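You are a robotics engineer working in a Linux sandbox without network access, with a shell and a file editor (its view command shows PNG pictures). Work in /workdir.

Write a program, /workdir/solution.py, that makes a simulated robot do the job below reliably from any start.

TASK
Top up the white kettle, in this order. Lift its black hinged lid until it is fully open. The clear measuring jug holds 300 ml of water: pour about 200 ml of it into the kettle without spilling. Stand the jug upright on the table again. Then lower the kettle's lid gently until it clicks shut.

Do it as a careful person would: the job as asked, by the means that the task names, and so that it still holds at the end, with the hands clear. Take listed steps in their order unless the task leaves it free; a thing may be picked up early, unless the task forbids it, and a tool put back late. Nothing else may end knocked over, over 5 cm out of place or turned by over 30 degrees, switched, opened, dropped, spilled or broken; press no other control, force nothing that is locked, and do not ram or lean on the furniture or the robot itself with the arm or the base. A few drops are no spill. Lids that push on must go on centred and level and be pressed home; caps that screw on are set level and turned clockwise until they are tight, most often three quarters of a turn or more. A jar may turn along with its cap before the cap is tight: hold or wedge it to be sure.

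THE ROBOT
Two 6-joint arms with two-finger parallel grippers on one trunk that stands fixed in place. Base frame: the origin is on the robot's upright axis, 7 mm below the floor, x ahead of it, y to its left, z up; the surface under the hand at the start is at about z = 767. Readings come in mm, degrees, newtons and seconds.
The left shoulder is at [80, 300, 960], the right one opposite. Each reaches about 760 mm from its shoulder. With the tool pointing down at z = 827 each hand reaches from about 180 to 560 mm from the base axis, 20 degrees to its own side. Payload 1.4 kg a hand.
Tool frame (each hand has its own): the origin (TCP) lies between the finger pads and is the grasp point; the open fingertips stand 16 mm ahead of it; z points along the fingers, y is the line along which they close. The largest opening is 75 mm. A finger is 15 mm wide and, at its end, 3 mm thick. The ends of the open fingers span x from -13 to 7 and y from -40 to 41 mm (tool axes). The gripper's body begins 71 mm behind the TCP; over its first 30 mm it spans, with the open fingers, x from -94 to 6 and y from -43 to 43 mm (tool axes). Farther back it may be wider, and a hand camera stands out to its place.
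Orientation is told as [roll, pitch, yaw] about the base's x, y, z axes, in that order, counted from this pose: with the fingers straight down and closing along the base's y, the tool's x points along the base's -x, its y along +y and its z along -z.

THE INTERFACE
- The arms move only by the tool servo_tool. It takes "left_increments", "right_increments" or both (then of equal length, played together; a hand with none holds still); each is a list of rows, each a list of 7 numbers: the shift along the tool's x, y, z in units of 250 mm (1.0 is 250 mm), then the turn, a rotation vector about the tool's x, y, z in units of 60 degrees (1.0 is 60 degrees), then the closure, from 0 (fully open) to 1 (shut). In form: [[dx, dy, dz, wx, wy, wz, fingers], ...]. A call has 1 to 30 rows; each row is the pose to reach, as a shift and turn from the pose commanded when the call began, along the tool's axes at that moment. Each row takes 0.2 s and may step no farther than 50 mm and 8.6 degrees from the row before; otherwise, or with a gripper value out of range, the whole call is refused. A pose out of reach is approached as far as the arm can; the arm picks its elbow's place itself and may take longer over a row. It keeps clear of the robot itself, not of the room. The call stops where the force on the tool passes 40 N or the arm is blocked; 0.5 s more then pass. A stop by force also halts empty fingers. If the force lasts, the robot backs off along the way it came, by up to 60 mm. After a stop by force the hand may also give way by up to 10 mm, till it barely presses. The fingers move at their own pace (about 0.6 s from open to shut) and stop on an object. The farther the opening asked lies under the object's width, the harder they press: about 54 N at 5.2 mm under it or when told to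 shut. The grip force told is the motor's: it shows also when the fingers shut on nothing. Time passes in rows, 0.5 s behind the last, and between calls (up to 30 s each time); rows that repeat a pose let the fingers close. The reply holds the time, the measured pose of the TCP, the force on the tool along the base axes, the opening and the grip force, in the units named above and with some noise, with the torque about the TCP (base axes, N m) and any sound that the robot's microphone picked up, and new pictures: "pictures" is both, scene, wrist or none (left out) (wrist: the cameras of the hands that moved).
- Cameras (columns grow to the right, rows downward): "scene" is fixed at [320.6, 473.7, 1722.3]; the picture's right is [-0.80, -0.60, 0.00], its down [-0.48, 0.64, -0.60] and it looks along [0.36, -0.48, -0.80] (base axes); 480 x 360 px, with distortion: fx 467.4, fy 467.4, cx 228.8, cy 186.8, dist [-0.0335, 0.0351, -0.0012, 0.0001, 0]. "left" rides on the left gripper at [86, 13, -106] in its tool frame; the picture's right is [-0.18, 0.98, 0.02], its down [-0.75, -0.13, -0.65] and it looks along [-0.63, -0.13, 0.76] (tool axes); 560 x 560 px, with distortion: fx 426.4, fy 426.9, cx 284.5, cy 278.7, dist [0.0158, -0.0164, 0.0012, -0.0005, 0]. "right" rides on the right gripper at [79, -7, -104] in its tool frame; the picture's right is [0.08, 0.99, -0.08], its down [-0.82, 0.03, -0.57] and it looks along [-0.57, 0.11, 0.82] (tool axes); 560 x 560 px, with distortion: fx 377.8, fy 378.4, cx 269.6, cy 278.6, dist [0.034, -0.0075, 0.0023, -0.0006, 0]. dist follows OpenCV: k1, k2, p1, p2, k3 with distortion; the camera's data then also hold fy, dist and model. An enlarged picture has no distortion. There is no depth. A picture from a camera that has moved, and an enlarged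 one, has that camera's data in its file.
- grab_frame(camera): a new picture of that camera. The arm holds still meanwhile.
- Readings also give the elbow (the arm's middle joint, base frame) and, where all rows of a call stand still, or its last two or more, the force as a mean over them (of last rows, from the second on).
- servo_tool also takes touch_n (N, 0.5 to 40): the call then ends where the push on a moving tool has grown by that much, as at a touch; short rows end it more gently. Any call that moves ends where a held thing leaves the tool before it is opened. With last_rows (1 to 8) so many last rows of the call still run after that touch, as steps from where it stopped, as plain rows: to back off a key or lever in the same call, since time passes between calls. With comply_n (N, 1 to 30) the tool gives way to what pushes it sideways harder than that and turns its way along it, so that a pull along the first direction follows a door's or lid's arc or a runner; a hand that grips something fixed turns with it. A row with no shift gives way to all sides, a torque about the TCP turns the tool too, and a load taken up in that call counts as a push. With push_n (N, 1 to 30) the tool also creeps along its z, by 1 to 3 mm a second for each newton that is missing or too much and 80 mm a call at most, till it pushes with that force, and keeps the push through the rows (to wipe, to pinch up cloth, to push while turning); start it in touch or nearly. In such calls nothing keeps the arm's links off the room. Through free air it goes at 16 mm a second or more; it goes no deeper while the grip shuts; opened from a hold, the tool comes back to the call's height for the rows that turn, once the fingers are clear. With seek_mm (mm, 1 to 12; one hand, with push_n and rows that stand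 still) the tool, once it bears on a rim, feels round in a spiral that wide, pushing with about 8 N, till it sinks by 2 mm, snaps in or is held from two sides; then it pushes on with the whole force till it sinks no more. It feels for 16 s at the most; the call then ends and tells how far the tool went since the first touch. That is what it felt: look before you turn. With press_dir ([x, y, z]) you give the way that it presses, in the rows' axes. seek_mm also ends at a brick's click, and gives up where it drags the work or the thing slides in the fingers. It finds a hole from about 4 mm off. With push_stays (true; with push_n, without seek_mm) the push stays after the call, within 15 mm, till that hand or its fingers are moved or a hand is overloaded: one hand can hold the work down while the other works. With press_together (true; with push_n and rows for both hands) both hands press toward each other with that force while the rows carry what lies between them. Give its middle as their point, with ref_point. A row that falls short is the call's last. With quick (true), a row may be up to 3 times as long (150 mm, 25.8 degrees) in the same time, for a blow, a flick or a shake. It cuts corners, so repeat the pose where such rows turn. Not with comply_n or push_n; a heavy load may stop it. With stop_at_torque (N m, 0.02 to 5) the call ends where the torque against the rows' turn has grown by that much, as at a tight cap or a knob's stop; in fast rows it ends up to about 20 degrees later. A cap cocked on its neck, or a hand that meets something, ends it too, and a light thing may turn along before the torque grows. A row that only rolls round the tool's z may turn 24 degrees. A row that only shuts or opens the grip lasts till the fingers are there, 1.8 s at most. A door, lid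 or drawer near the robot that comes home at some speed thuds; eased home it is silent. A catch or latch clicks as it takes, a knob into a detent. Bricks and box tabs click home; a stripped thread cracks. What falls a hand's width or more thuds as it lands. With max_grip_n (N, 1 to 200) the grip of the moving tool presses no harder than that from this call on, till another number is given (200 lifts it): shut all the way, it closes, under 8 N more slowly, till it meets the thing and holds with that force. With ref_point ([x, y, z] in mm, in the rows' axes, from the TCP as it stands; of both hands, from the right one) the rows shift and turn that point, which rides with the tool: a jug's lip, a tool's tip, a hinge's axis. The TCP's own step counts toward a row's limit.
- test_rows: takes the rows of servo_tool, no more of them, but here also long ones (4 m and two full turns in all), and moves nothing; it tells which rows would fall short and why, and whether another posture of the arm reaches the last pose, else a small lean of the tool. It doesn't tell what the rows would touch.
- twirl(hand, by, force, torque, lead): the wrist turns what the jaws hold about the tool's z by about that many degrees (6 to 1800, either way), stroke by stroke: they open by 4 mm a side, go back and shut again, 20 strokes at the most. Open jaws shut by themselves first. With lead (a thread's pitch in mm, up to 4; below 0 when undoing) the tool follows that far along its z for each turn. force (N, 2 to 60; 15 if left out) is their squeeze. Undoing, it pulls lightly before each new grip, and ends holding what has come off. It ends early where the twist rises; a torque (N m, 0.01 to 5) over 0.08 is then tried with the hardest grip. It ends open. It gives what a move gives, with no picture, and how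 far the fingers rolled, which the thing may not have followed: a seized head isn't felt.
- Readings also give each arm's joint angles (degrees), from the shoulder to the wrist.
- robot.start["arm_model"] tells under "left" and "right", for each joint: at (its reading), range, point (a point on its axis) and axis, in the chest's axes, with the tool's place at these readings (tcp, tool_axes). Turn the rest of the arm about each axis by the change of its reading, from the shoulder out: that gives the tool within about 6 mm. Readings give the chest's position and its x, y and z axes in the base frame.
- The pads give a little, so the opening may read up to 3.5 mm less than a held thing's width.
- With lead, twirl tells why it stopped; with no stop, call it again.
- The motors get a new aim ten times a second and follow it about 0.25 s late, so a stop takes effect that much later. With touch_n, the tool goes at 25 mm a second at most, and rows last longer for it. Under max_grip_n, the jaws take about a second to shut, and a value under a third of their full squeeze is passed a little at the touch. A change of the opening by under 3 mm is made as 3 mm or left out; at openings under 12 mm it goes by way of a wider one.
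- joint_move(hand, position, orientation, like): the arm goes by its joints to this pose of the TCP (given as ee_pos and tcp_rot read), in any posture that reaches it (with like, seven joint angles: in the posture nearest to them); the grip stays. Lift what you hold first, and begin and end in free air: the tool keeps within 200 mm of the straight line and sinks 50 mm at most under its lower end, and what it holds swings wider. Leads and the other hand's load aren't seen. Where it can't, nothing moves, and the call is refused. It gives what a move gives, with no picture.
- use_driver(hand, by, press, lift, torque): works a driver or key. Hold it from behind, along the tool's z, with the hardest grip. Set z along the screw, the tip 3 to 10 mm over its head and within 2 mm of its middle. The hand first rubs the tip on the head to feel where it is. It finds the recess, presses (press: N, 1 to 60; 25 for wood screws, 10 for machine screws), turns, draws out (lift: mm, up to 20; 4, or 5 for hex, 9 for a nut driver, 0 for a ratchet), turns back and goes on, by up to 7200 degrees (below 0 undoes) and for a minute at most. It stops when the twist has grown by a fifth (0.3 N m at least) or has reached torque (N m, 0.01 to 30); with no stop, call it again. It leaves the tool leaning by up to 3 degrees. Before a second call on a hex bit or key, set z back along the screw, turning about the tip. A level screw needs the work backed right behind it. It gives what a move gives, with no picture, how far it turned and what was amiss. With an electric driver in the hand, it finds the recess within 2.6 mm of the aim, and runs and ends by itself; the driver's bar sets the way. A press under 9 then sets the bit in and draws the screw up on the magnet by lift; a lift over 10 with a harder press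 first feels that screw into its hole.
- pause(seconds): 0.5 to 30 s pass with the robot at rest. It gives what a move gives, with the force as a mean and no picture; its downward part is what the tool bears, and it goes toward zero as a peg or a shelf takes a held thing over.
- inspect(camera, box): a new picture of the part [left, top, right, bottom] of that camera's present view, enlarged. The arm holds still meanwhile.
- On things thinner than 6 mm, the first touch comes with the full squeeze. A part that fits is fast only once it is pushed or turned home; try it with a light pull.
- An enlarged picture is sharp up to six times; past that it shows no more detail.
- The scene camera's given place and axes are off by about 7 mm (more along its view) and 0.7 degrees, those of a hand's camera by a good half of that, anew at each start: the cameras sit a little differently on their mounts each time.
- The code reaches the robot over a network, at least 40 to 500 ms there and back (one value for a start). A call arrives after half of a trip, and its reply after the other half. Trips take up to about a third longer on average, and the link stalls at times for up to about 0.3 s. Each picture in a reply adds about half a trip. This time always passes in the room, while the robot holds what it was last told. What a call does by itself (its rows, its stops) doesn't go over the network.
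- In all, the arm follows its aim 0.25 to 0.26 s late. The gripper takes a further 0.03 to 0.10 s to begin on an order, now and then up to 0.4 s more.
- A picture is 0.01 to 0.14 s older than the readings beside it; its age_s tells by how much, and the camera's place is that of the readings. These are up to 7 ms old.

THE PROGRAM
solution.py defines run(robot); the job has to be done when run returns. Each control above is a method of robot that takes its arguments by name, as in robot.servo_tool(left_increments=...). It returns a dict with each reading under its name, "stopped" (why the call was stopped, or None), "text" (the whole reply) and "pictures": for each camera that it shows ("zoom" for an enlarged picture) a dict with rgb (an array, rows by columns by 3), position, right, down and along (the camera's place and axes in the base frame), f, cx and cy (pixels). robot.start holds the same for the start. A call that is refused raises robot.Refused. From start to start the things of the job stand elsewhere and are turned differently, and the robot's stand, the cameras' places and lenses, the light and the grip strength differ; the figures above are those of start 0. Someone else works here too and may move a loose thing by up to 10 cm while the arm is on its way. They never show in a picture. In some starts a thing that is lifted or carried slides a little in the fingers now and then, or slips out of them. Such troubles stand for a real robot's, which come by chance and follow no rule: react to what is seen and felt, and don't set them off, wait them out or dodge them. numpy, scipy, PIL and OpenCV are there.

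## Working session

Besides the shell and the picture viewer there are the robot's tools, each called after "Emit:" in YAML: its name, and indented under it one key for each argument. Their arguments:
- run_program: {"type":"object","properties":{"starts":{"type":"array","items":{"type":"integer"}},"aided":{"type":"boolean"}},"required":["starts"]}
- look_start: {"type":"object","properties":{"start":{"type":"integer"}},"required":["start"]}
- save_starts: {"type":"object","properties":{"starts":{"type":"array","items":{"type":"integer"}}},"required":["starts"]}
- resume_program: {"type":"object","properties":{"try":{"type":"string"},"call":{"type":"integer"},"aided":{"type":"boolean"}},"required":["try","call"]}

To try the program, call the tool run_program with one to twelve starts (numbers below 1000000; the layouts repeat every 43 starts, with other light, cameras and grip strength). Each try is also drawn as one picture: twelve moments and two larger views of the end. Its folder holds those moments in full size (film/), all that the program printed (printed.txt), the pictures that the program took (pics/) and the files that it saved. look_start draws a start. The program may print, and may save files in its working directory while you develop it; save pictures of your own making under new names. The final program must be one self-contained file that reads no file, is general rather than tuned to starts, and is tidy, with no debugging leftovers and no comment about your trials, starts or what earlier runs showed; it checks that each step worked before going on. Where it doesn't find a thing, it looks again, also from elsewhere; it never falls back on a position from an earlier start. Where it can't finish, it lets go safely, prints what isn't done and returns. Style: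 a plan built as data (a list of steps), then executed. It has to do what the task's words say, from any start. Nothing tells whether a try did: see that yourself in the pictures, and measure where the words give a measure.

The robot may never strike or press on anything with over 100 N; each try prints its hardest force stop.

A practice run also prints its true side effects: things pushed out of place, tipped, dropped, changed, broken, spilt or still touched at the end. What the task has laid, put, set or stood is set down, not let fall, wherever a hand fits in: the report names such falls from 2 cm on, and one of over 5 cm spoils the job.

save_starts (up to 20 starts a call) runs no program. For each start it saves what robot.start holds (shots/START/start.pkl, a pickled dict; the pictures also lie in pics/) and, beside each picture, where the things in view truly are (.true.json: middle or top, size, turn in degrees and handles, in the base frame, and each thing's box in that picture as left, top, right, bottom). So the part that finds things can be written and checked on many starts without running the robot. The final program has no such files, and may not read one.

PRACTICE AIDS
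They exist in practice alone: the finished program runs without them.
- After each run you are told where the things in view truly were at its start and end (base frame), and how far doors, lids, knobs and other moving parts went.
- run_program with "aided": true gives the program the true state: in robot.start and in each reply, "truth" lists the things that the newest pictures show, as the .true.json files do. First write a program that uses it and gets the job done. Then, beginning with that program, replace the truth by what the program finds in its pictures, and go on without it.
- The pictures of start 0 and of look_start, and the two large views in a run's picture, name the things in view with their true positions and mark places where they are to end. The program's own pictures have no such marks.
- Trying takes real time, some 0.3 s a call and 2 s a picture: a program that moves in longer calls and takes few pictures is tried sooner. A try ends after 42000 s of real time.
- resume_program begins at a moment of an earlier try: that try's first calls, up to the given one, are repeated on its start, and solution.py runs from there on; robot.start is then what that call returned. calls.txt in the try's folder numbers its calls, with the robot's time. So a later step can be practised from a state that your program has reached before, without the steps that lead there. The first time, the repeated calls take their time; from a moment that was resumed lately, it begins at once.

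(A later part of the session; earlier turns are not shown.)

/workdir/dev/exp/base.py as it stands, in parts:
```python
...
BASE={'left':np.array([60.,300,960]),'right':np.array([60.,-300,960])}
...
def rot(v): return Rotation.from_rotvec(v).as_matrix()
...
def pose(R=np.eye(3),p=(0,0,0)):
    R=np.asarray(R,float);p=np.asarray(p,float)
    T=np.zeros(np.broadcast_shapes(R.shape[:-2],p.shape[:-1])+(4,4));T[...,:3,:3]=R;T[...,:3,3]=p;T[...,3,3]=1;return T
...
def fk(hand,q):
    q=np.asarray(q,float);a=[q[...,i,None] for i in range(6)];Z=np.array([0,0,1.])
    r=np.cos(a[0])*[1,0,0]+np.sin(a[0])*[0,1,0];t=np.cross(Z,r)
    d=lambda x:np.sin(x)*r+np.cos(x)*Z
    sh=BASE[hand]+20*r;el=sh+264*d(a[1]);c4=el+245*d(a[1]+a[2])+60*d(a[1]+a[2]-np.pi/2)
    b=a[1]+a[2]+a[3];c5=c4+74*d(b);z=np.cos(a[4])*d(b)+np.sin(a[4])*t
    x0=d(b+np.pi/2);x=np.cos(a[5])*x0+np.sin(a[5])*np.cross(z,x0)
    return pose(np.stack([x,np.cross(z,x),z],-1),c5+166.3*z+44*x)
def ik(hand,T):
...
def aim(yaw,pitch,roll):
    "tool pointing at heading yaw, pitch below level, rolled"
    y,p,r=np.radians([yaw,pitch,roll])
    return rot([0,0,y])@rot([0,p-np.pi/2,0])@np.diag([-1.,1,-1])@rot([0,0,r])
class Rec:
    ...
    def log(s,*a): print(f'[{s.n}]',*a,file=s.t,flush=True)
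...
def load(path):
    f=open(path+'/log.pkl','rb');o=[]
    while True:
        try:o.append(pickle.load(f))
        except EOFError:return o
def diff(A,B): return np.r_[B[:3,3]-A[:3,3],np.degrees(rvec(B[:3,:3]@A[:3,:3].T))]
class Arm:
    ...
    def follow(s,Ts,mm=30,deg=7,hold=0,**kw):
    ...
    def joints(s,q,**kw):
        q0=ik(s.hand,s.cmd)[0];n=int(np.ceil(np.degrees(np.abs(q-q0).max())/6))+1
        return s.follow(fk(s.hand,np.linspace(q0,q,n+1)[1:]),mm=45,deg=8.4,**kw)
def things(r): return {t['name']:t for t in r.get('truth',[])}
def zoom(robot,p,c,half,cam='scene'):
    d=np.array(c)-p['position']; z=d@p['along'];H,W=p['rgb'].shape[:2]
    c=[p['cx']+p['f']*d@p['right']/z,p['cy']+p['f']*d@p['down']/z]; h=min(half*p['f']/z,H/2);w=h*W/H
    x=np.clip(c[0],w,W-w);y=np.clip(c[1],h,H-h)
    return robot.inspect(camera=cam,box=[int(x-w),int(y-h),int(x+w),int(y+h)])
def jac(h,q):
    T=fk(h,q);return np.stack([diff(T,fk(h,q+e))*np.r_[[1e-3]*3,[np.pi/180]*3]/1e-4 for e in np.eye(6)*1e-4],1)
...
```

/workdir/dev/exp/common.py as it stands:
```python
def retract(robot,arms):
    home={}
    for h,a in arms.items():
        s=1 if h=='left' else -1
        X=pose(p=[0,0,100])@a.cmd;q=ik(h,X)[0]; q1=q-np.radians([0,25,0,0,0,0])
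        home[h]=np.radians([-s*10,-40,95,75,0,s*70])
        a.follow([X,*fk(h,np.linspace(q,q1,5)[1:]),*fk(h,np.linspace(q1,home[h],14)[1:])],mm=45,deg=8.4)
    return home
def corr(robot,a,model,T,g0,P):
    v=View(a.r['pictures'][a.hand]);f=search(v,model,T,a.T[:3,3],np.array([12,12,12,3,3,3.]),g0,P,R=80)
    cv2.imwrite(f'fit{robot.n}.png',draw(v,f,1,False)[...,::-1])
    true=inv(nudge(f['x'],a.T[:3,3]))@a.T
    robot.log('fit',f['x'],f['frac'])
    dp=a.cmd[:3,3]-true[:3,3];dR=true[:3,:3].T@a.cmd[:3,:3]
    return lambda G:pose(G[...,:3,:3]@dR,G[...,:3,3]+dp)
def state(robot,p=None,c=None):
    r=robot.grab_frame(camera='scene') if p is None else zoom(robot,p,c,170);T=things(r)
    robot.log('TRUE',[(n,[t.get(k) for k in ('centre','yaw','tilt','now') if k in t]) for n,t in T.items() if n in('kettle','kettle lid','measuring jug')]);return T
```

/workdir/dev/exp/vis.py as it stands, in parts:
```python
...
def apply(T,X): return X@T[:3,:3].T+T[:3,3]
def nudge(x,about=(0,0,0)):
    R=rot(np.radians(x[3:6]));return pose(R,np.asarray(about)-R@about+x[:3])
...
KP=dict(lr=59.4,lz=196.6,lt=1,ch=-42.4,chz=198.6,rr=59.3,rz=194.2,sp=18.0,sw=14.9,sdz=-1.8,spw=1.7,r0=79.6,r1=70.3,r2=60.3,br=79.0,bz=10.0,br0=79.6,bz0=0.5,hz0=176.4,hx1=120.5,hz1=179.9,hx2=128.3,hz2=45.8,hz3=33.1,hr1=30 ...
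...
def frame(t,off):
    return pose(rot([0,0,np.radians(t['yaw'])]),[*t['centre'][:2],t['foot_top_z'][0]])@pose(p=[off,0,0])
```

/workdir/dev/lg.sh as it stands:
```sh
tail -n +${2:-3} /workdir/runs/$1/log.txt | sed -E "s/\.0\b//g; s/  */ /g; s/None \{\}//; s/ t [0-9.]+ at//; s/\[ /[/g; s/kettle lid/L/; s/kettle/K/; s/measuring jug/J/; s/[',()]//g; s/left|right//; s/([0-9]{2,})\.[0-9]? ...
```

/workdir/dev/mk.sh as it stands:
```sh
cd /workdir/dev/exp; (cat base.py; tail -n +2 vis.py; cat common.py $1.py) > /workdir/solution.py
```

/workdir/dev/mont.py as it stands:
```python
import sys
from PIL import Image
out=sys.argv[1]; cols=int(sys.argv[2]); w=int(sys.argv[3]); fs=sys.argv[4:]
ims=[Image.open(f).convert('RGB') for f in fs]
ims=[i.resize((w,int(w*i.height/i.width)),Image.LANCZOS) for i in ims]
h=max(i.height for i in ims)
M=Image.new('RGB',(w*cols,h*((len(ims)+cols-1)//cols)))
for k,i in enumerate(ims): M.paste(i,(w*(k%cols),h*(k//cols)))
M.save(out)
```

View /workdir/dev/a.png

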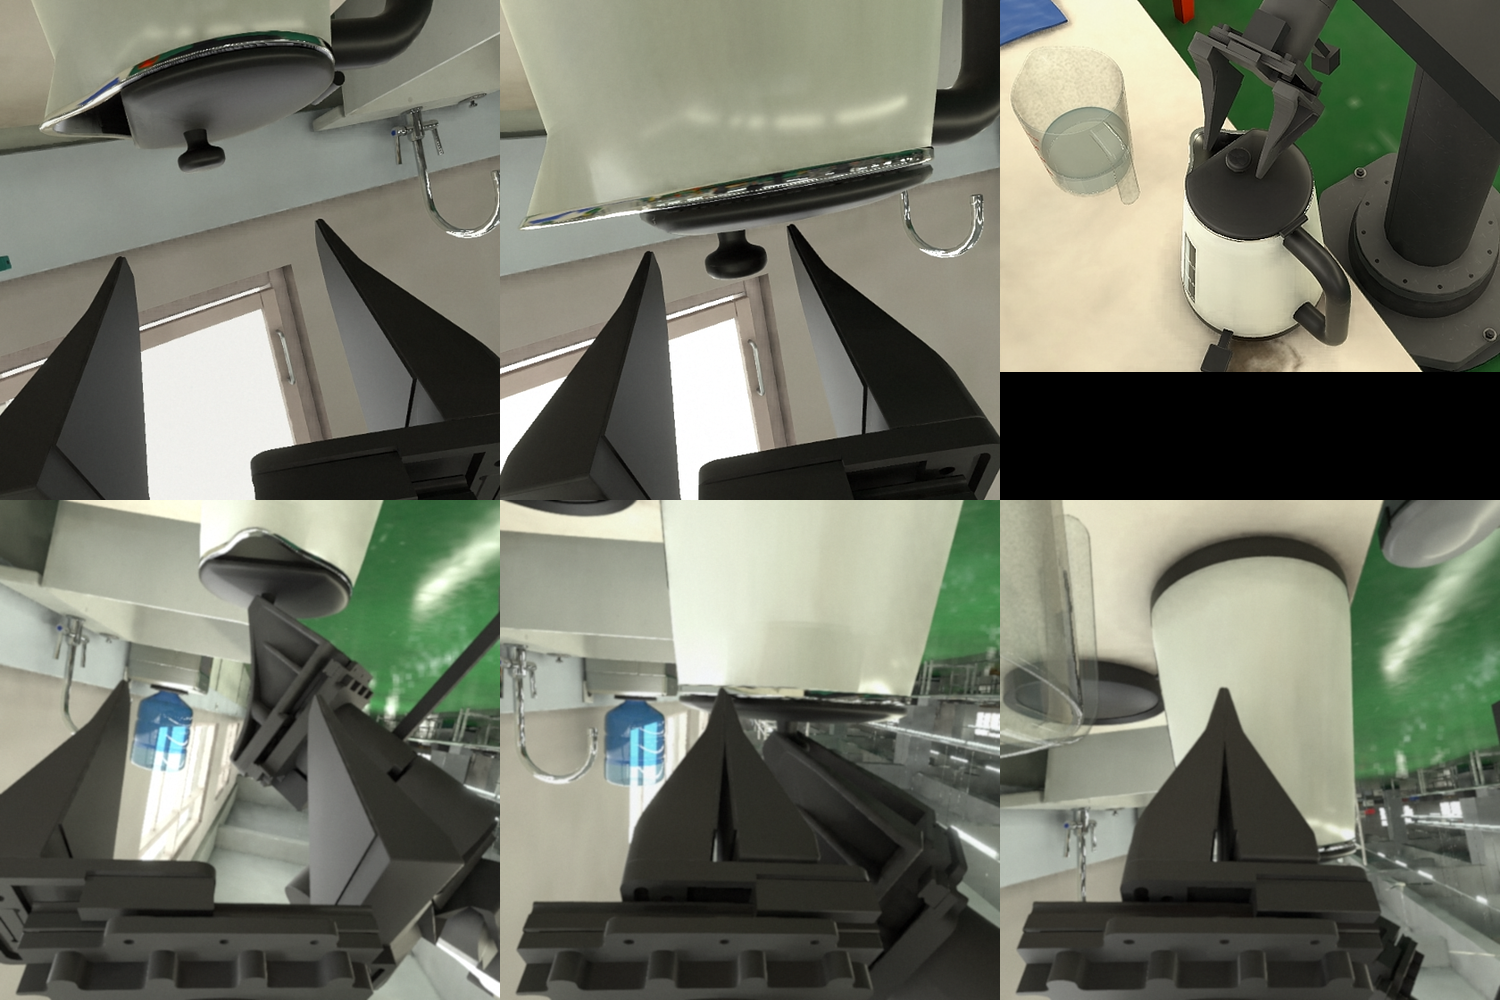

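```bash
cd /workdir; cat > dev/exp/e6.py <<'EOF'
KS=np.array([80,80,80,10,10,10])
def run(robot):
    robot=Rec(robot);T=things(robot.start);p=robot.start['pictures']['scene']
    K=frame(T['kettle'],-31.5);c=K[:3,3]+[0,0,210]
    arms={h:Arm(robot,h) for h in BASE};home=retract(robot,arms)
    def lid(t):return K@nudge(np.array([0,0,0,0,t,0.]),np.array([61,0,198.]))
    best=None
    for h in BASE:
      for psi in range(0,360,15):
        for al in (30,40,50):
          for a1 in (30,50,70,90,110):
            def G(t,psi=psi,al=al,a1=a1):return lid(t)@pose(aim(psi,al+(a1-al)*t/82,0),[-13,0,220])@pose(p=[4,0,-4])
            m=ik(h,np.array([G(t) for t in (0,20,40,60,82)]))[1].min()
            if best is None or m>best[0]:best=m,h,G,psi,al,a1
    m,h,G=best[:3];robot.log(best);a=arms[h];a.grip=0.
    pre=pose(p=[0,0,25])@G(0)@pose(p=[0,0,-60])
    a.joints(ik(h,pose(p=[0,0,40])@pre)[0]);a.follow([pre],pictures='wrist',hold=2)
    C=corr(robot,a,kettle,K,.03,KP);a.grip=.3
    a.follow([C(G(0))],mm=10,hold=2)
    a.grip=1;a.follow([a.cmd],hold=4,max_grip_n=200)
    X=a.T;q=ik(h,X)[0];J=jac(h,q);ok=False
    for F in range(4,30,2):
        a.follow([fk(h,q+J.T@[0,0,F,0,0,0]/KS)],mm=6,hold=2);robot.log(F)
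        if a.T[2,3]-X[2,3]>11: break
    T=state(robot,p,c);t=T['kettle lid']['now'];print('F',F,'lid',t)
    if t<3:
        a.follow([X],mm=10);a.grip=.3;a.follow([a.cmd],hold=4);a.follow([pre]);return
    a.grip=.3;a.follow([a.T],hold=8);state(robot,p,c);robot.pause(seconds=5);t=state(robot,p,c)['kettle lid']['now'];print('free',t)
EOF
sh dev/mk.sh e6; python - <<'EOF'
import sys;sys.path.insert(0,'/workdir/dev/exp')
from base import *
L=load('/workdir/runs/012_start20')
for k,a,r in L:
    if 'short' in r['text']: print(r['text'][:1500]);break
EOF
```

```text
time_s: 25.3
left_ee_pos: [473.9, 114.7, 981.7]
left_tcp_rot: [-8.0, -63.0, 32.9]
left_ft_force: [-0.1, 0.3, 0.6]
left_torque: [0.05, 0.04, 0.03]
left_finger_gap: 22.8
left_finger_force: 51.9
left_joint angles: [38.5, 13.9, 0.0, 105.2, 18.2, 142.3, 44.7]
left_elbow: [125.1, 248.2, 1216.0]
right_ee_pos: [474.0, -23.1, 1064.7]
right_tcp_rot: [-12.4, -56.0, 88.5]
right_ft_force: [-9.3, -2.4, -5.0]
right_torque: [-0.1, -0.09, -0.09]
right_finger_gap: 75.0
right_finger_force: 0.2
right_joint angles: [24.1, 19.8, 0.0, 75.8, 39.6, 50.4, -40.9]
right_elbow: [160.2, -254.9, 1208.0]
right hand out of reach, approached as far as the arm can: row 12 (row 12: the arm would meet the other arm; short by 18.0 mm and 3.0 degrees)
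right joints allow a turn about the tool's z of: [160.0, 0.0]
chest position: [-0.2, 0.0, 960.3]
chest axes: [[1.0, 0.0, 0.0], [0.0, 1.0, 0.0], [0.0, 0.0, 1.0]]
```

Emit:
run_program:
  starts: [4,8,10,14,17,18,26,30]
  aided: true

```text
start 4: the program ran to its end; ended at 44 s after 18 calls; force stops 0; side effects: none; picture: runs/013_start4/film.png
truly, at the start (base frame, mm): kettle lid middle [481.0, 244.0, 959.0], turned to -0.0 degrees (shut 0.0, open 82.0); measuring jug middle [528.0, -30.0, 833.0], turned 149.0 degrees; kettle middle [484.0, 216.0, 859.0], turned -82.0 degrees; kettle switch middle [392.0, 179.0, 783.0], turned to -0.0 degrees (shut 0.0, open 14.0); microfibre cloth middle [697.0, -420.0, 764.0], its own corners [[517.0, -266.0, 764.0], [544.0, -589.0, 766.0], [867.0, -568.0, 764.0], [839.0, -245.0, 764.0]], 100% lying open
truly, at the end (base frame, mm): kettle lid middle [481.0, 249.0, 962.0], turned to 2.9 degrees (shut 0.0, open 82.0); measuring jug middle [528.0, -30.0, 833.0], turned 149.0 degrees; kettle middle [484.0, 222.0, 859.0], turned -82.0 degrees; tea table top top [799.0, -450.0, 761.0], turned 5.0 degrees; kettle switch middle [392.0, 185.0, 783.0], turned to 0.0 degrees (shut 0.0, open 14.0); kettle base middle [770.0, 353.0, 772.0], turned -36.0 degrees
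truly, parts that move: kettle lid turns from 0 (shut) to 82 (open) degrees: -0 at the start, -0 to 5.9 on the way, 2.9 at the end; kettle switch turns from 0 (shut) to 14 (open) degrees: -0 at the start, -0 to -0 on the way, 0 at the end
F 18 lid 0.2

start 8: the program ran to its end; ended at 44 s after 18 calls; force stops 0; side effects: none; picture: runs/013_start8/film.png
truly, at the start (base frame, mm): kettle lid middle [516.0, 92.0, 959.0], turned to -0.0 degrees (shut 0.0, open 82.0); measuring jug middle [597.0, -263.0, 833.0], turned 63.0 degrees; kettle middle [513.0, 120.0, 858.0], turned 97.0 degrees; tea table top top [619.0, -614.0, 760.0], turned -6.0 degrees; kettle switch middle [606.0, 156.0, 782.0], turned to -0.0 degrees (shut 0.0, open 14.0); microfibre cloth middle [524.0, -565.0, 763.0], its own corners [[378.0, -379.0, 764.0], [342.0, -701.0, 765.0], [662.0, -743.0, 763.0], [698.0, -422.0, 763.0]], 100% lying open; kettle base middle [741.0, 186.0, 772.0], turned -37.0 degrees; spray bottle middle [829.0, -197.0, 904.0], turned -141.0 degrees
truly, at the end (base frame, mm): kettle lid middle [520.0, 78.0, 959.0], turned to -0.0 degrees (shut 0.0, open 82.0); measuring jug middle [597.0, -263.0, 833.0], turned 63.0 degrees; kettle middle [518.0, 106.0, 858.0], turned 95.0 degrees; tea table top top [619.0, -614.0, 760.0], turned -6.0 degrees; kettle switch middle [613.0, 138.0, 782.0], turned to 0.0 degrees (shut 0.0, open 14.0); kettle base middle [741.0, 186.0, 772.0], turned -37.0 degrees
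truly, parts that move: kettle lid turns from 0 (shut) to 82 (open) degrees: -0 at the start, -0 to 0.1 on the way, -0 at the end; kettle switch turns from 0 (shut) to 14 (open) degrees: -0 at the start, -0 to -0 on the way, 0 at the end; spray bottle trigger turns from 0 (shut) to 20 (open) degrees: -0 at the start, -0 to -0 on the way, -0 at the end
F 18 lid 0.1

start 10: the program ran to its end; ended at 41 s after 18 calls; force stops 0; side effects: none; picture: runs/013_start10/film.png
truly, at the start (base frame, mm): kettle lid middle [456.0, 14.0, 955.0], turned to -0.0 degrees (shut 0.0, open 82.0); measuring jug middle [537.0, -266.0, 829.0], turned 59.0 degrees; kettle middle [454.0, 42.0, 855.0], turned 95.0 degrees; kettle switch middle [548.0, 75.0, 779.0], turned to -0.0 degrees (shut 0.0, open 14.0); microfibre cloth middle [555.0, -550.0, 760.0], its own corners [[409.0, -364.0, 760.0], [372.0, -685.0, 762.0], [692.0, -729.0, 760.0], [729.0, -407.0, 760.0]], 100% lying open; kettle base middle [712.0, 191.0, 768.0], turned -45.0 degrees; spray bottle middle [737.0, -153.0, 886.0], turned -73.0 degrees
truly, at the end (base frame, mm): kettle lid middle [458.0, 2.0, 955.0], turned to -0.0 degrees (shut 0.0, open 82.0); measuring jug middle [537.0, -266.0, 829.0], turned 59.0 degrees; kettle middle [457.0, 30.0, 855.0], turned 94.0 degrees; kettle switch middle [552.0, 61.0, 779.0], turned to 0.0 degrees (shut 0.0, open 14.0); spray bottle trigger middle [726.0, -119.0, 973.0], turned to -0.0 degrees (shut 0.0, open 20.0); spray bottle middle [737.0, -153.0, 886.0], turned -73.0 degrees
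truly, parts that move: kettle lid turns from 0 (shut) to 82 (open) degrees: -0 at the start, -0 to 0.1 on the way, -0 at the end; kettle switch turns from 0 (shut) to 14 (open) degrees: -0 at the start, -0 to -0 on the way, 0 at the end; spray bottle trigger turns from 0 (shut) to 20 (open) degrees: -0 at the start, -0 to -0 on the way, -0 at the end
F 18 lid 0.1

start 14: the program ran to its end; ended at 41 s after 18 calls; force stops 0; side effects: none; picture: runs/013_start14/film.png
truly, at the start (base frame, mm): kettle lid middle [446.0, 187.0, 962.0], turned to -0.0 degrees (shut 0.0, open 82.0); measuring jug middle [537.0, -107.0, 835.0], turned -5.0 degrees; kettle middle [439.0, 160.0, 861.0], turned -104.0 degrees; tea table top top [738.0, -468.0, 763.0], turned 7.0 degrees; kettle switch middle [339.0, 161.0, 785.0], turned to -0.0 degrees (shut 0.0, open 14.0); microfibre cloth middle [635.0, -441.0, 766.0], its own corners [[452.0, -291.0, 767.0], [487.0, -613.0, 768.0], [808.0, -585.0, 766.0], [773.0, -263.0, 766.0]], 100% lying open; kettle base middle [624.0, 324.0, 774.0], turned -102.0 degrees
truly, at the end (base frame, mm): kettle lid middle [455.0, 201.0, 962.0], turned to -0.0 degrees (shut 0.0, open 82.0); measuring jug middle [537.0, -107.0, 835.0], turned -5.0 degrees; kettle middle [448.0, 173.0, 861.0], turned -104.0 degrees; tea table top top [738.0, -468.0, 763.0], turned 7.0 degrees; kettle switch middle [349.0, 173.0, 785.0], turned to 0.0 degrees (shut 0.0, open 14.0); kettle base middle [624.0, 324.0, 774.0], turned -102.0 degrees
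truly, parts that move: kettle lid turns from 0 (shut) to 82 (open) degrees: -0 at the start, -0 to 0.1 on the way, -0 at the end; kettle switch turns from 0 (shut) to 14 (open) degrees: -0 at the start, -0 to -0 on the way, 0 at the end; spray bottle trigger turns from 0 (shut) to 20 (open) degrees: -0 at the start, -0 to -0 on the way, -0 at the end
F 18 lid 0.1

start 17: the program ran to its end; ended at 43 s after 18 calls; force stops 0; side effects: none; picture: runs/013_start17/film.png
truly, at the start (base frame, mm): kettle lid middle [547.0, 223.0, 952.0], turned to -0.0 degrees (shut 0.0, open 82.0); measuring jug middle [567.0, -193.0, 825.0], turned 155.0 degrees; kettle middle [542.0, 251.0, 851.0], turned 101.0 degrees; tea table top top [664.0, -558.0, 753.0], turned -2.0 degrees; microfibre cloth middle [566.0, -515.0, 756.0], its own corners [[407.0, -340.0, 757.0], [394.0, -663.0, 758.0], [716.0, -683.0, 756.0], [730.0, -360.0, 756.0]], 100% lying open; kettle switch middle [632.0, 292.0, 775.0], turned to -0.0 degrees (shut 0.0, open 14.0)
truly, at the end (base frame, mm): kettle lid middle [549.0, 208.0, 952.0], turned to -0.0 degrees (shut 0.0, open 82.0); measuring jug middle [567.0, -193.0, 825.0], turned 155.0 degrees; kettle middle [545.0, 236.0, 851.0], turned 99.0 degrees; tea table top top [664.0, -558.0, 753.0], turned -2.0 degrees; kettle switch middle [637.0, 275.0, 775.0], turned to 0.0 degrees (shut 0.0, open 14.0); spray bottle trigger middle [815.0, 49.0, 981.0], turned to -0.0 degrees (shut 0.0, open 20.0); spray bottle middle [826.0, 14.0, 889.0], turned -72.0 degrees; kettle base middle [795.0, 350.0, 764.0], turned -67.0 degrees
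truly, parts that move: kettle lid turns from 0 (shut) to 82 (open) degrees: -0 at the start, -0 to 0.1 on the way, -0 at the end; kettle switch turns from 0 (shut) to 14 (open) degrees: -0 at the start, -0 to -0 on the way, 0 at the end; spray bottle trigger turns from 0 (shut) to 20 (open) degrees: -0 at the start, -0 to -0 on the way, -0 at the end
F 18 lid 0.1

start 18: the program ran to its end; ended at 40 s after 16 calls; force stops 0; side effects: the hand isn't clear of kettle lid; picture: runs/013_start18/film.png
truly, at the start (base frame, mm): kettle lid middle [524.0, 116.0, 963.0], turned to -0.0 degrees (shut 0.0, open 82.0); measuring jug middle [547.0, -170.0, 837.0], turned -164.0 degrees; kettle middle [514.0, 142.0, 862.0], turned 111.0 degrees; kettle switch middle [595.0, 200.0, 786.0], turned to 0.0 degrees (shut 0.0, open 14.0); kettle base middle [764.0, 209.0, 776.0], turned -77.0 degrees; microfibre cloth middle [724.0, -558.0, 767.0], its own corners [[548.0, -400.0, 768.0], [568.0, -723.0, 769.0], [890.0, -710.0, 767.0], [871.0, -387.0, 767.0]], 100% lying open
truly, at the end (base frame, mm): kettle lid middle [538.0, 104.0, 966.0], turned to 2.8 degrees (shut 0.0, open 82.0); measuring jug middle [547.0, -170.0, 837.0], turned -164.0 degrees; kettle middle [527.0, 130.0, 862.0], turned 114.0 degrees; kettle switch middle [606.0, 191.0, 786.0], turned to 0.0 degrees (shut 0.0, open 14.0); spray bottle trigger middle [809.0, -97.0, 994.0], turned to -0.0 degrees (shut 0.0, open 20.0); kettle base middle [764.0, 209.0, 776.0], turned -77.0 degrees; spray bottle middle [832.0, -126.0, 902.0], turned -51.0 degrees
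truly, parts that move: kettle lid turns from 0 (shut) to 82 (open) degrees: -0 at the start, -0 to 12.4 on the way, 2.8 at the end; kettle switch turns from 0 (shut) to 14 (open) degrees: 0 at the start, 0 to 0 on the way, 0 at the end; spray bottle trigger turns from 0 (shut) to 20 (open) degrees: -0 at the start, -0 to -0 on the way, -0 at the end
F 12 lid 12.4
free 2.8

start 26: the program ran to its end; ended at 37 s after 16 calls; force stops 0; side effects: the hand isn't clear of kettle lid; picture: runs/013_start26/film.png
truly, at the start (base frame, mm): kettle lid middle [538.0, 192.0, 955.0], turned to -0.0 degrees (shut 0.0, open 82.0); measuring jug middle [538.0, -176.0, 829.0], turned 179.0 degrees; kettle middle [530.0, 166.0, 854.0], turned -107.0 degrees; tea table top top [691.0, -516.0, 756.0], turned -2.0 degrees; kettle switch middle [430.0, 170.0, 778.0], turned to -0.0 degrees (shut 0.0, open 14.0); microfibre cloth middle [593.0, -474.0, 759.0], its own corners [[433.0, -300.0, 760.0], [421.0, -623.0, 761.0], [744.0, -641.0, 759.0], [755.0, -318.0, 759.0]], 100% lying open
truly, at the end (base frame, mm): kettle lid middle [552.0, 197.0, 958.0], turned to 2.8 degrees (shut 0.0, open 82.0); measuring jug middle [538.0, -176.0, 829.0], turned 179.0 degrees; kettle middle [543.0, 171.0, 854.0], turned -108.0 degrees; tea table top top [691.0, -516.0, 756.0], turned -2.0 degrees; kettle switch middle [444.0, 178.0, 778.0], turned to 0.0 degrees (shut 0.0, open 14.0); kettle base middle [851.0, 276.0, 768.0], turned -150.0 degrees
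truly, parts that move: kettle lid turns from 0 (shut) to 82 (open) degrees: -0 at the start, -0 to 13 on the way, 2.8 at the end; kettle switch turns from 0 (shut) to 14 (open) degrees: -0 at the start, -0 to -0 on the way, 0 at the end
F 12 lid 13.0
free 2.8

start 30: the program ran to its end; ended at 38 s after 16 calls; force stops 0; side effects: none; picture: runs/013_start30/film.png
truly, at the start (base frame, mm): kettle lid middle [525.0, 139.0, 949.0], turned to -0.0 degrees (shut 0.0, open 82.0); measuring jug middle [544.0, -230.0, 823.0], turned 141.0 degrees; kettle middle [527.0, 167.0, 848.0], turned 88.0 degrees; tea table top top [805.0, -640.0, 750.0], turned 1.0 degrees; kettle switch middle [624.0, 188.0, 772.0], turned to -0.0 degrees (shut 0.0, open 14.0); kettle base middle [778.0, 169.0, 762.0], turned -132.0 degrees; microfibre cloth middle [704.0, -603.0, 753.0], its own corners [[535.0, -438.0, 754.0], [541.0, -761.0, 755.0], [864.0, -762.0, 753.0], [858.0, -438.0, 753.0]], 100% lying open
truly, at the end (base frame, mm): kettle lid middle [528.0, 129.0, 949.0], turned to -0.0 degrees (shut 0.0, open 82.0); measuring jug middle [544.0, -230.0, 823.0], turned 141.0 degrees; kettle middle [529.0, 157.0, 848.0], turned 87.0 degrees; tea table top top [805.0, -640.0, 750.0], turned 1.0 degrees; kettle switch middle [627.0, 177.0, 772.0], turned to 0.0 degrees (shut 0.0, open 14.0); kettle base middle [778.0, 169.0, 762.0], turned -132.0 degrees
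truly, parts that move: kettle lid turns from 0 (shut) to 82 (open) degrees: -0 at the start, -0 to 0.1 on the way, -0 at the end; kettle switch turns from 0 (shut) to 14 (open) degrees: -0 at the start, -0 to -0 on the way, 0 at the end
F 14 lid 0.1
```

```bash
cd /workdir; grep -h -o "{'[^}]*}" runs/013_start{4,18,26}/log.txt; cat > dev/exp/e7.py <<'EOF'
def blade(tip,slope,phi,side,gap):
    "side=+1: roll +90"
    R=rot([0,np.radians(slope),0])@aim(phi,0,90*side)
    low=np.sign(-R[2,1])
    return pose(R,tip)@pose(p=[-1,-low*gap/2,-16])
def run(robot):
    robot=Rec(robot);T=things(robot.start);p=robot.start['pictures']['scene']
    K=frame(T['kettle'],-31.5);c=apply(K,np.array([-50,0,200.]))
    arms={h:Arm(robot,h) for h in BASE};home=retract(robot,arms)
    h='left';a=arms[h];side=1;phi=-15
    def G(x,z,s):return K@blade([x,0,z],s,phi,side,75)
    pre=G(-85,235,45);robot.log(ik(h,pre),pre)
    a.joints(ik(h,pose(p=[0,0,40])@pre)[0]);a.follow([pre],pictures='wrist',hold=2)
    C=corr(robot,a,kettle,K,.03,KP)
    a.follow([C(G(-54,205,45))],mm=10,hold=2,pictures='wrist');C=corr(robot,a,kettle,K,.03,KP)
    for x,z,s in [(-52,180,45),(-34,180,45),(-34,180,35),(-34,183,25),(-34,186,15)]:
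        a.follow([C(G(x,z,s))],mm=5,deg=2,hold=2,pictures='wrist');r=zoom(robot,p,c,90);T=things(r);robot.log(x,z,s,[(T[n].get('now'),T[n]['centre'],T[n].get('tilt')) for n in ('kettle lid','kettle') if n in T])
EOF
sh dev/mk.sh e7; cd dev/exp; python - <<'EOF'
from vis import *
exec(open('e7.py').read())
for side in (1,-1):
  print(np.round(blade([0,0,0],45,0,side,75),2).tolist())
EOF
```

```text
[[-0.0, 0.71, 0.71, 15.2], [1.0, 0.0, 0.0, -1.0], [-0.0, 0.71, -0.71, 37.83], [0.0, 0.0, 0.0, 1.0]]
[[-0.0, -0.71, 0.71, 15.2], [-1.0, 0.0, 0.0, 1.0], [-0.0, -0.71, -0.71, 37.83], [0.0, 0.0, 0.0, 1.0]]
```

Emit:
run_program:
  starts: [33,31]
  aided: true

```text
start 33: the program ran to its end; ended at 26 s after 15 calls; force stops 0; side effects: kettle is still touched; picture: runs/014_start33/film.png
truly, at the start (base frame, mm): kettle lid middle [480.0, 200.0, 963.0], turned to -0.0 degrees (shut 0.0, open 82.0); measuring jug middle [499.0, -169.0, 837.0], turned -128.0 degrees; kettle middle [508.0, 199.0, 862.0], turned 1.0 degrees; tea table top top [668.0, -507.0, 764.0], turned 0.0 degrees; microfibre cloth middle [569.0, -468.0, 767.0], its own corners [[404.0, -298.0, 768.0], [401.0, -621.0, 769.0], [724.0, -631.0, 767.0], [727.0, -307.0, 767.0]], 100% lying open
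truly, at the end (base frame, mm): kettle lid middle [509.0, 199.0, 963.0], turned to -0.0 degrees (shut 0.0, open 82.0); measuring jug middle [499.0, -169.0, 837.0], turned -128.0 degrees; kettle middle [537.0, 198.0, 862.0], turned 0.0 degrees; tea table top top [668.0, -507.0, 764.0], turned 0.0 degrees; kettle switch middle [562.0, 102.0, 786.0], turned to 0.0 degrees (shut 0.0, open 14.0); kettle base middle [759.0, 253.0, 776.0], turned -47.0 degrees
truly, parts that move: kettle lid turns from 0 (shut) to 82 (open) degrees: -0 at the start, -0 to -0 on the way, -0 at the end; spray bottle trigger turns from 0 (shut) to 20 (open) degrees: -0 at the start, -0 to -0 on the way, -0 at the end; kettle switch turns from 0 (shut) to 14 (open) degrees: 0 at the start, 0 to 0 on the way, 0 at the end

start 31: the program ran to its end; ended at 27 s after 15 calls; force stops 0; side effects: kettle lid is still touched; kettle is still touched; picture: runs/014_start31/film.png
truly, at the start (base frame, mm): kettle lid middle [565.0, 164.0, 968.0], turned to -0.0 degrees (shut 0.0, open 82.0); measuring jug middle [603.0, -32.0, 841.0], turned -168.0 degrees; kettle middle [593.0, 167.0, 867.0], turned 7.0 degrees; tea table top top [714.0, -462.0, 769.0], turned 3.0 degrees; microfibre cloth middle [612.0, -429.0, 772.0], its own corners [[438.0, -269.0, 773.0], [455.0, -592.0, 774.0], [777.0, -582.0, 772.0], [761.0, -259.0, 772.0]], 100% lying open
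truly, at the end (base frame, mm): kettle lid middle [570.0, 164.0, 974.0], turned to 6.3 degrees (shut 0.0, open 82.0); measuring jug middle [603.0, -32.0, 841.0], turned -168.0 degrees; kettle middle [597.0, 167.0, 867.0], turned 8.0 degrees; tea table top top [714.0, -462.0, 769.0], turned 3.0 degrees; kettle switch middle [635.0, 75.0, 791.0], turned to 0.0 degrees (shut 0.0, open 14.0); spray bottle trigger middle [938.0, 70.0, 980.0], turned to -0.0 degrees (shut 0.0, open 20.0); kettle base middle [840.0, 349.0, 780.0], turned -136.0 degrees
truly, parts that move: kettle lid turns from 0 (shut) to 82 (open) degrees: -0 at the start, -0 to 6.3 on the way, 6.3 at the end; spray bottle trigger turns from 0 (shut) to 20 (open) degrees: -0 at the start, -0 to -0 on the way, -0 at the end; kettle switch turns from 0 (shut) to 14 (open) degrees: 0 at the start, 0 to 0 on the way, 0 at the end
```

```bash
cd /workdir; sh dev/lg.sh 014_start33 7;sh dev/lg.sh 014_start31 7; python dev/mont.py dev/a.png 4 400 $(ls runs/014_start33/pics/*.png | tail -12)
```

```text
[3]  [406 203 1079] lag [-0.2 2.6 3.1 -0.3 0. 0.2] F [0 -1.1 3.8] gap 75 0 
[4]  [407 202 1035] lag [0.6 1.8 -1.5 0.2 0.7 0.2] F [2.3 -1.4 2.2] gap 75 0.1 
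[4] fit [-2.7 7.5 -8.7 -1.8 2.7 4.5] 0.6537199691499965
[5]  [434 207 1002] lag [-0.6 0.1 3.3 -0. -0.4 -0.1] F [-0.4 -0.7 1.9] gap 75 0 
[5] fit [-3.9 7.4 -7.6 -1.6 3. 4.6] 0.5912374685870827
[6]  [441 205 989 ] lag [3.8 -2.9 18 -0.8 -2.8 -0.3] F [-2.9 -0.9 6.9] gap 75 0 
[7] -52 180 45 [-0 [487 198 963] None None [515 199 862] 0]
[8]  [461 206 988] lag [5.8 -2.7 18 -0.7 -3.6 -0.1] F [-5 1.2 2.4] gap 74 0.1 
[9] -34 180 45 [-0 [508 199 963] None None [536 198 862] 0]
[10]  [456 206 986] lag [7.4 -2.7 13 -1. -2.7 0. ] F [2.3 -1.1 2.6] gap 74 0.1 
[11] -34 180 35 [-0 [509 199 963] None None [537 198 862] 0]
[12]  [447 206 989] lag [6. -2.1 13 -0.9 -2.1 0.1] F [2.5 0 2.1] gap 75 0.1 
[13] -34 183 25 [-0 [509 199 963] None None [537 198 862] 0]
[14]  [438 207 990] lag [3.4 -1.4 10 -0.8 -1.6 -0.3] F [0.3 1 2.7] gap 75 0 
[15] -34 186 15 [-0 [509 199 963] None None [537 198 862] 0]
[3]  [490 160 1082] lag [-1.5 2.7 0.5 -0. 0.1 -0.3] F [-0.1 1.4 0.7] gap 75 0 
[4]  [493 158 1044] lag [0.7 0.8 3.3 -0.2 -0.2 -0.3] F [2.3 -1 1.7] gap 75 0.1 
[4] fit [-2. -3. -2.6 -1.5 0.5 -2.6] 0.6445945217408917
[5]  [520 156 1011] lag [-0.4 -1.5 6. -0.1 -0.7 0.2] F [-0.2 -0.7 2.1] gap 75 0.1 
[5] fit [-0.3 -5.8 -4.5 -1.5 0.2 -0.9] 0.5892093831142663
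[6]  [530 154 1001] lag [5.6 -2.8 25 -1. -3.7 -0.1] F [-1.8 0.6 4.4] gap 74 0 
[7] -52 180 45 [-0 [569 164 968] None None [597 167 867] 0]
[8]  [546 157 993] lag [3.3 -2.4 17 -0.9 -3.1 0.1] F [-3.9 0.5 -0.5] gap 74 0.1 
[9] -34 180 45 [-0 [570 164 968] None None [597 167 867] 0]
[10]  [544 155 995] lag [8.6 -3.5 17 -1.3 -3. -0.1] F [2.1 -1.9 3.2] gap 74 0.1 
[11] -34 180 35 [0.6 [570 164 968] None None [597 167 867] 0]
[12]  [538 154 1002] lag [9. -3.3 20 -1.8 -3.4 -0.3] F [5.5 -1.1 1.6] gap 74 0.1 
[13] -34 183 25 [3.4 [570 164 971] None None [597 167 867] 0]
[14]  [527 155 1009 ] lag [4.9 -2.2 24 -2. -3.8 -0.4] F [-0.2 0.5 5] gap 74 0 
[15] -34 186 15 [6.3 [570 164 974] None None [597 167 867] 0]
```

View /workdir/dev/a.png

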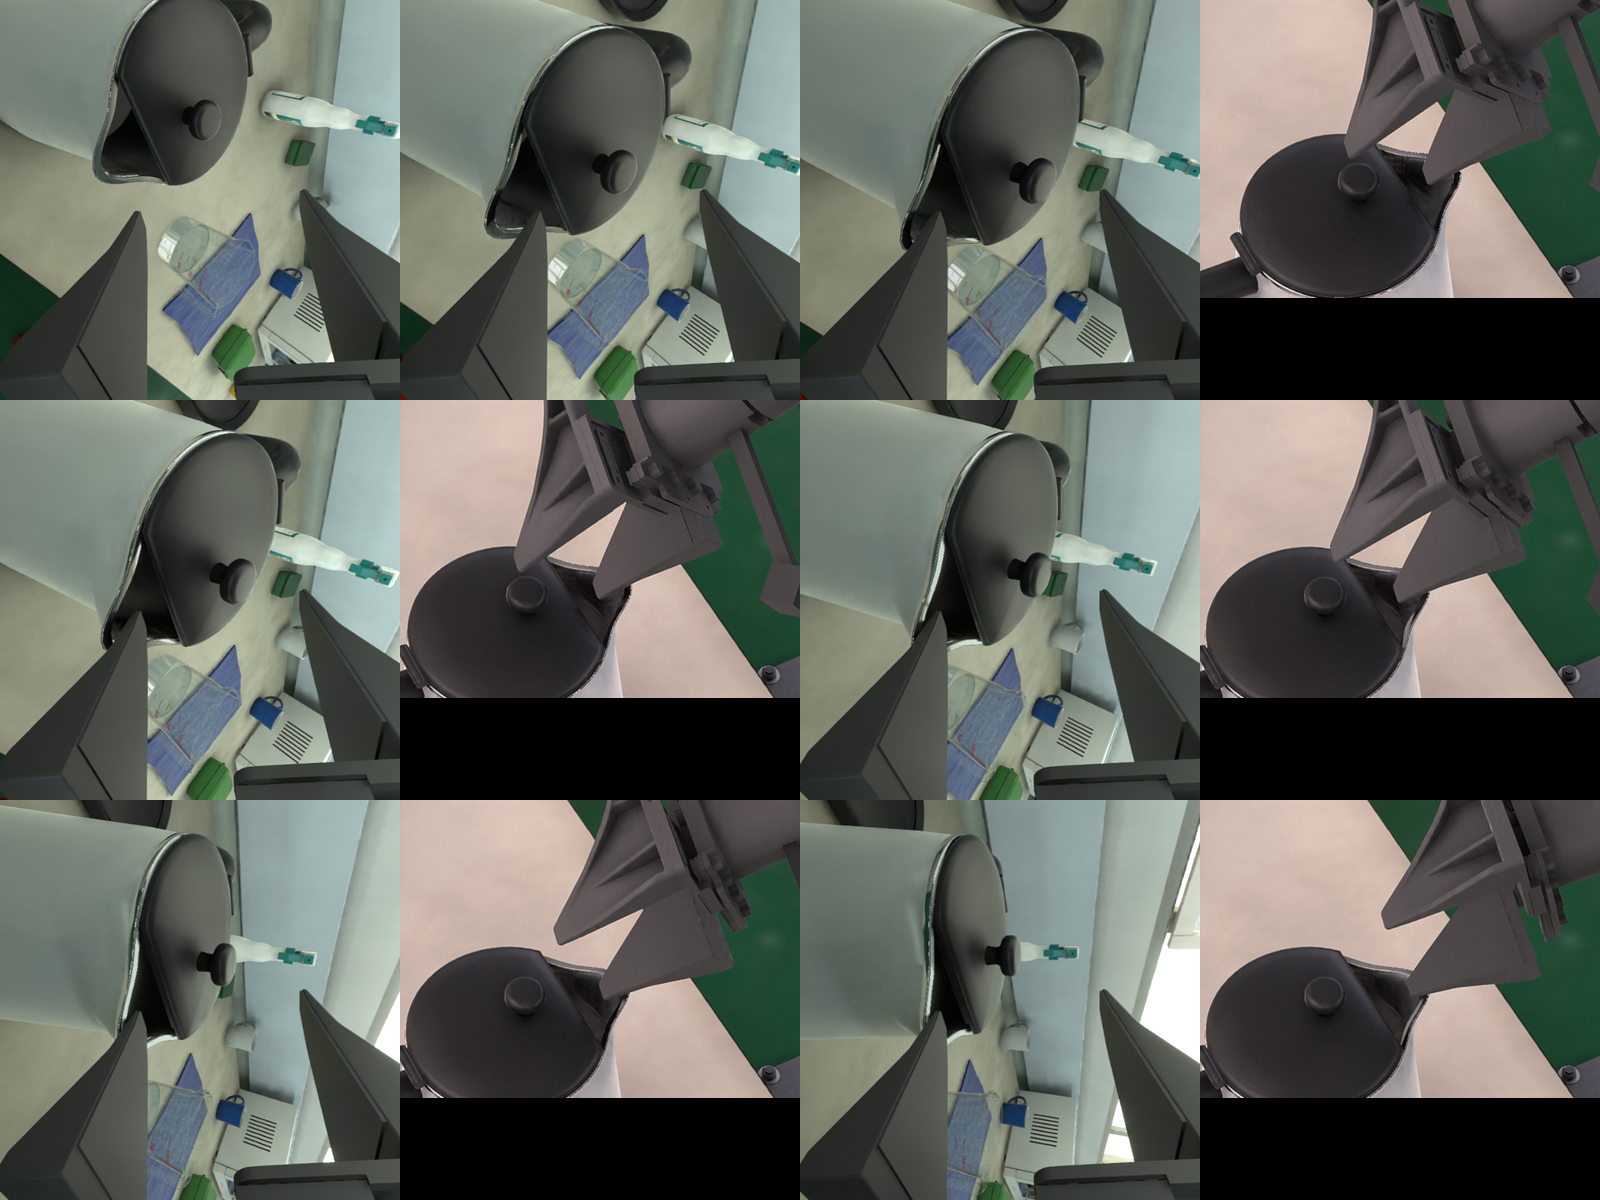

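```bash
cd /workdir; python dev/mont.py dev/a.png 4 400 $(ls runs/014_start31/pics/*.png | tail -12)
```

```text
(no output)
```

View /workdir/dev/a.png

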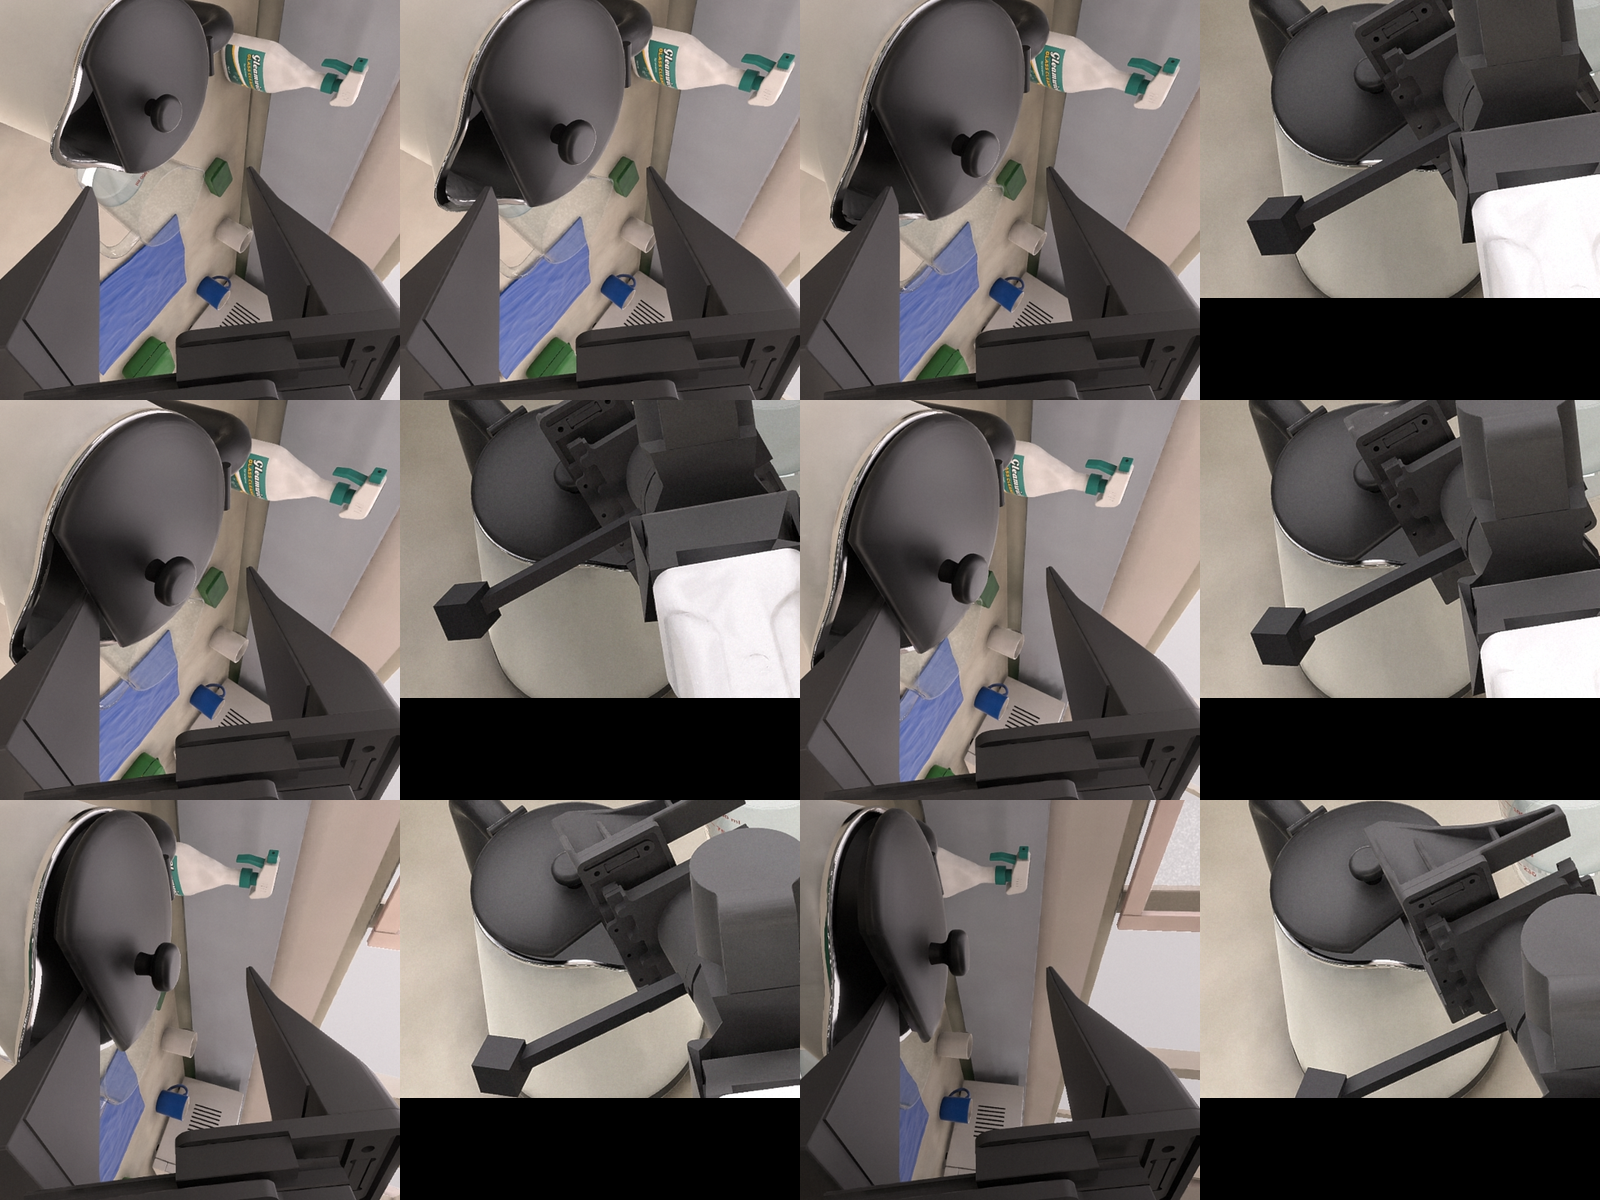

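```bash
cd /workdir; sed -n '1,5p' dev/exp/e7.py >> dev/exp/common.py; cat > dev/exp/e8.py <<'EOF'
def run(robot):
    robot=Rec(robot);r=robot.grab_frame(camera='scene');T=things(r);p=r['pictures']['scene']
    K=frame(T['kettle'],-31.5);c=apply(K,np.array([0,0,240.]))
    h='left';a=Arm(robot,h);side=1;phi=-15
    a.r=robot.joint_move(hand=h,position=a.r[h+'_ee_pos'],orientation=a.r[h+'_tcp_rot']);robot.log(diff(a.cmd,a.T),a.r['stopped'])
    def lid(t):return nudge(np.array([0,0,0,0,t,0.]),np.array([61,0,198.]))
    def G(t):return K@blade(apply(lid(t),np.array([-28,0,194.])),15+t*.25,phi,side,75)
    a.follow([a.cmd],pictures='wrist',hold=1)
    C=corr(robot,a,kettle,K,.03,KP);t0=6
    for t in [20,10,35,22,50,37,62,50,72,60,80,68,86,70]:
        a.follow([C(G(u)) for u in np.linspace(t0,t,5)[1:]],mm=8,deg=3,hold=3,pictures='wrist' if t in(50,86,70) else None);t0=t
        T=things(zoom(robot,p,c,120));robot.log(t,[(T[n].get('now'),T[n]['centre']) for n in ('kettle lid','kettle') if n in T])
    robot.pause(seconds=20);state(robot,p,c)
    a.follow([C(K@blade([-100,0,320],45,phi,side,75))],pictures='wrist',hold=2)
EOF
sh dev/mk.sh e8
```

```text
(no output)
```

Emit:
resume_program:
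  try: "runs/014_start31"
  call: 15
  aided: true

```text
start 31: the program ran to its end; ended at 87 s after 34 calls; force stops 0; side effects: none; picture: runs/015_start31/film.png
truly, at the start (base frame, mm): kettle lid middle [565.0, 164.0, 968.0], turned to -0.0 degrees (shut 0.0, open 82.0); measuring jug middle [603.0, -32.0, 841.0], turned -168.0 degrees; kettle middle [593.0, 167.0, 867.0], turned 7.0 degrees; tea table top top [714.0, -462.0, 769.0], turned 3.0 degrees; microfibre cloth middle [612.0, -429.0, 772.0], its own corners [[438.0, -269.0, 773.0], [455.0, -592.0, 774.0], [777.0, -582.0, 772.0], [761.0, -259.0, 772.0]], 100% lying open
truly, at the end (base frame, mm): kettle lid middle [570.0, 164.0, 971.0], turned to 2.9 degrees (shut 0.0, open 82.0); measuring jug middle [603.0, -32.0, 841.0], turned -168.0 degrees; kettle middle [597.0, 167.0, 867.0], turned 8.0 degrees; tea table top top [714.0, -462.0, 769.0], turned 3.0 degrees; kettle switch middle [635.0, 75.0, 791.0], turned to 0.0 degrees (shut 0.0, open 14.0)
truly, parts that move: kettle lid turns from 0 (shut) to 82 (open) degrees: -0 at the start, -0 to 79.9 on the way, 2.9 at the end; spray bottle trigger turns from 0 (shut) to 20 (open) degrees: -0 at the start, -0 to -0 on the way, -0 at the end; kettle switch turns from 0 (shut) to 14 (open) degrees: 0 at the start, 0 to 0 on the way, 0 at the end
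```

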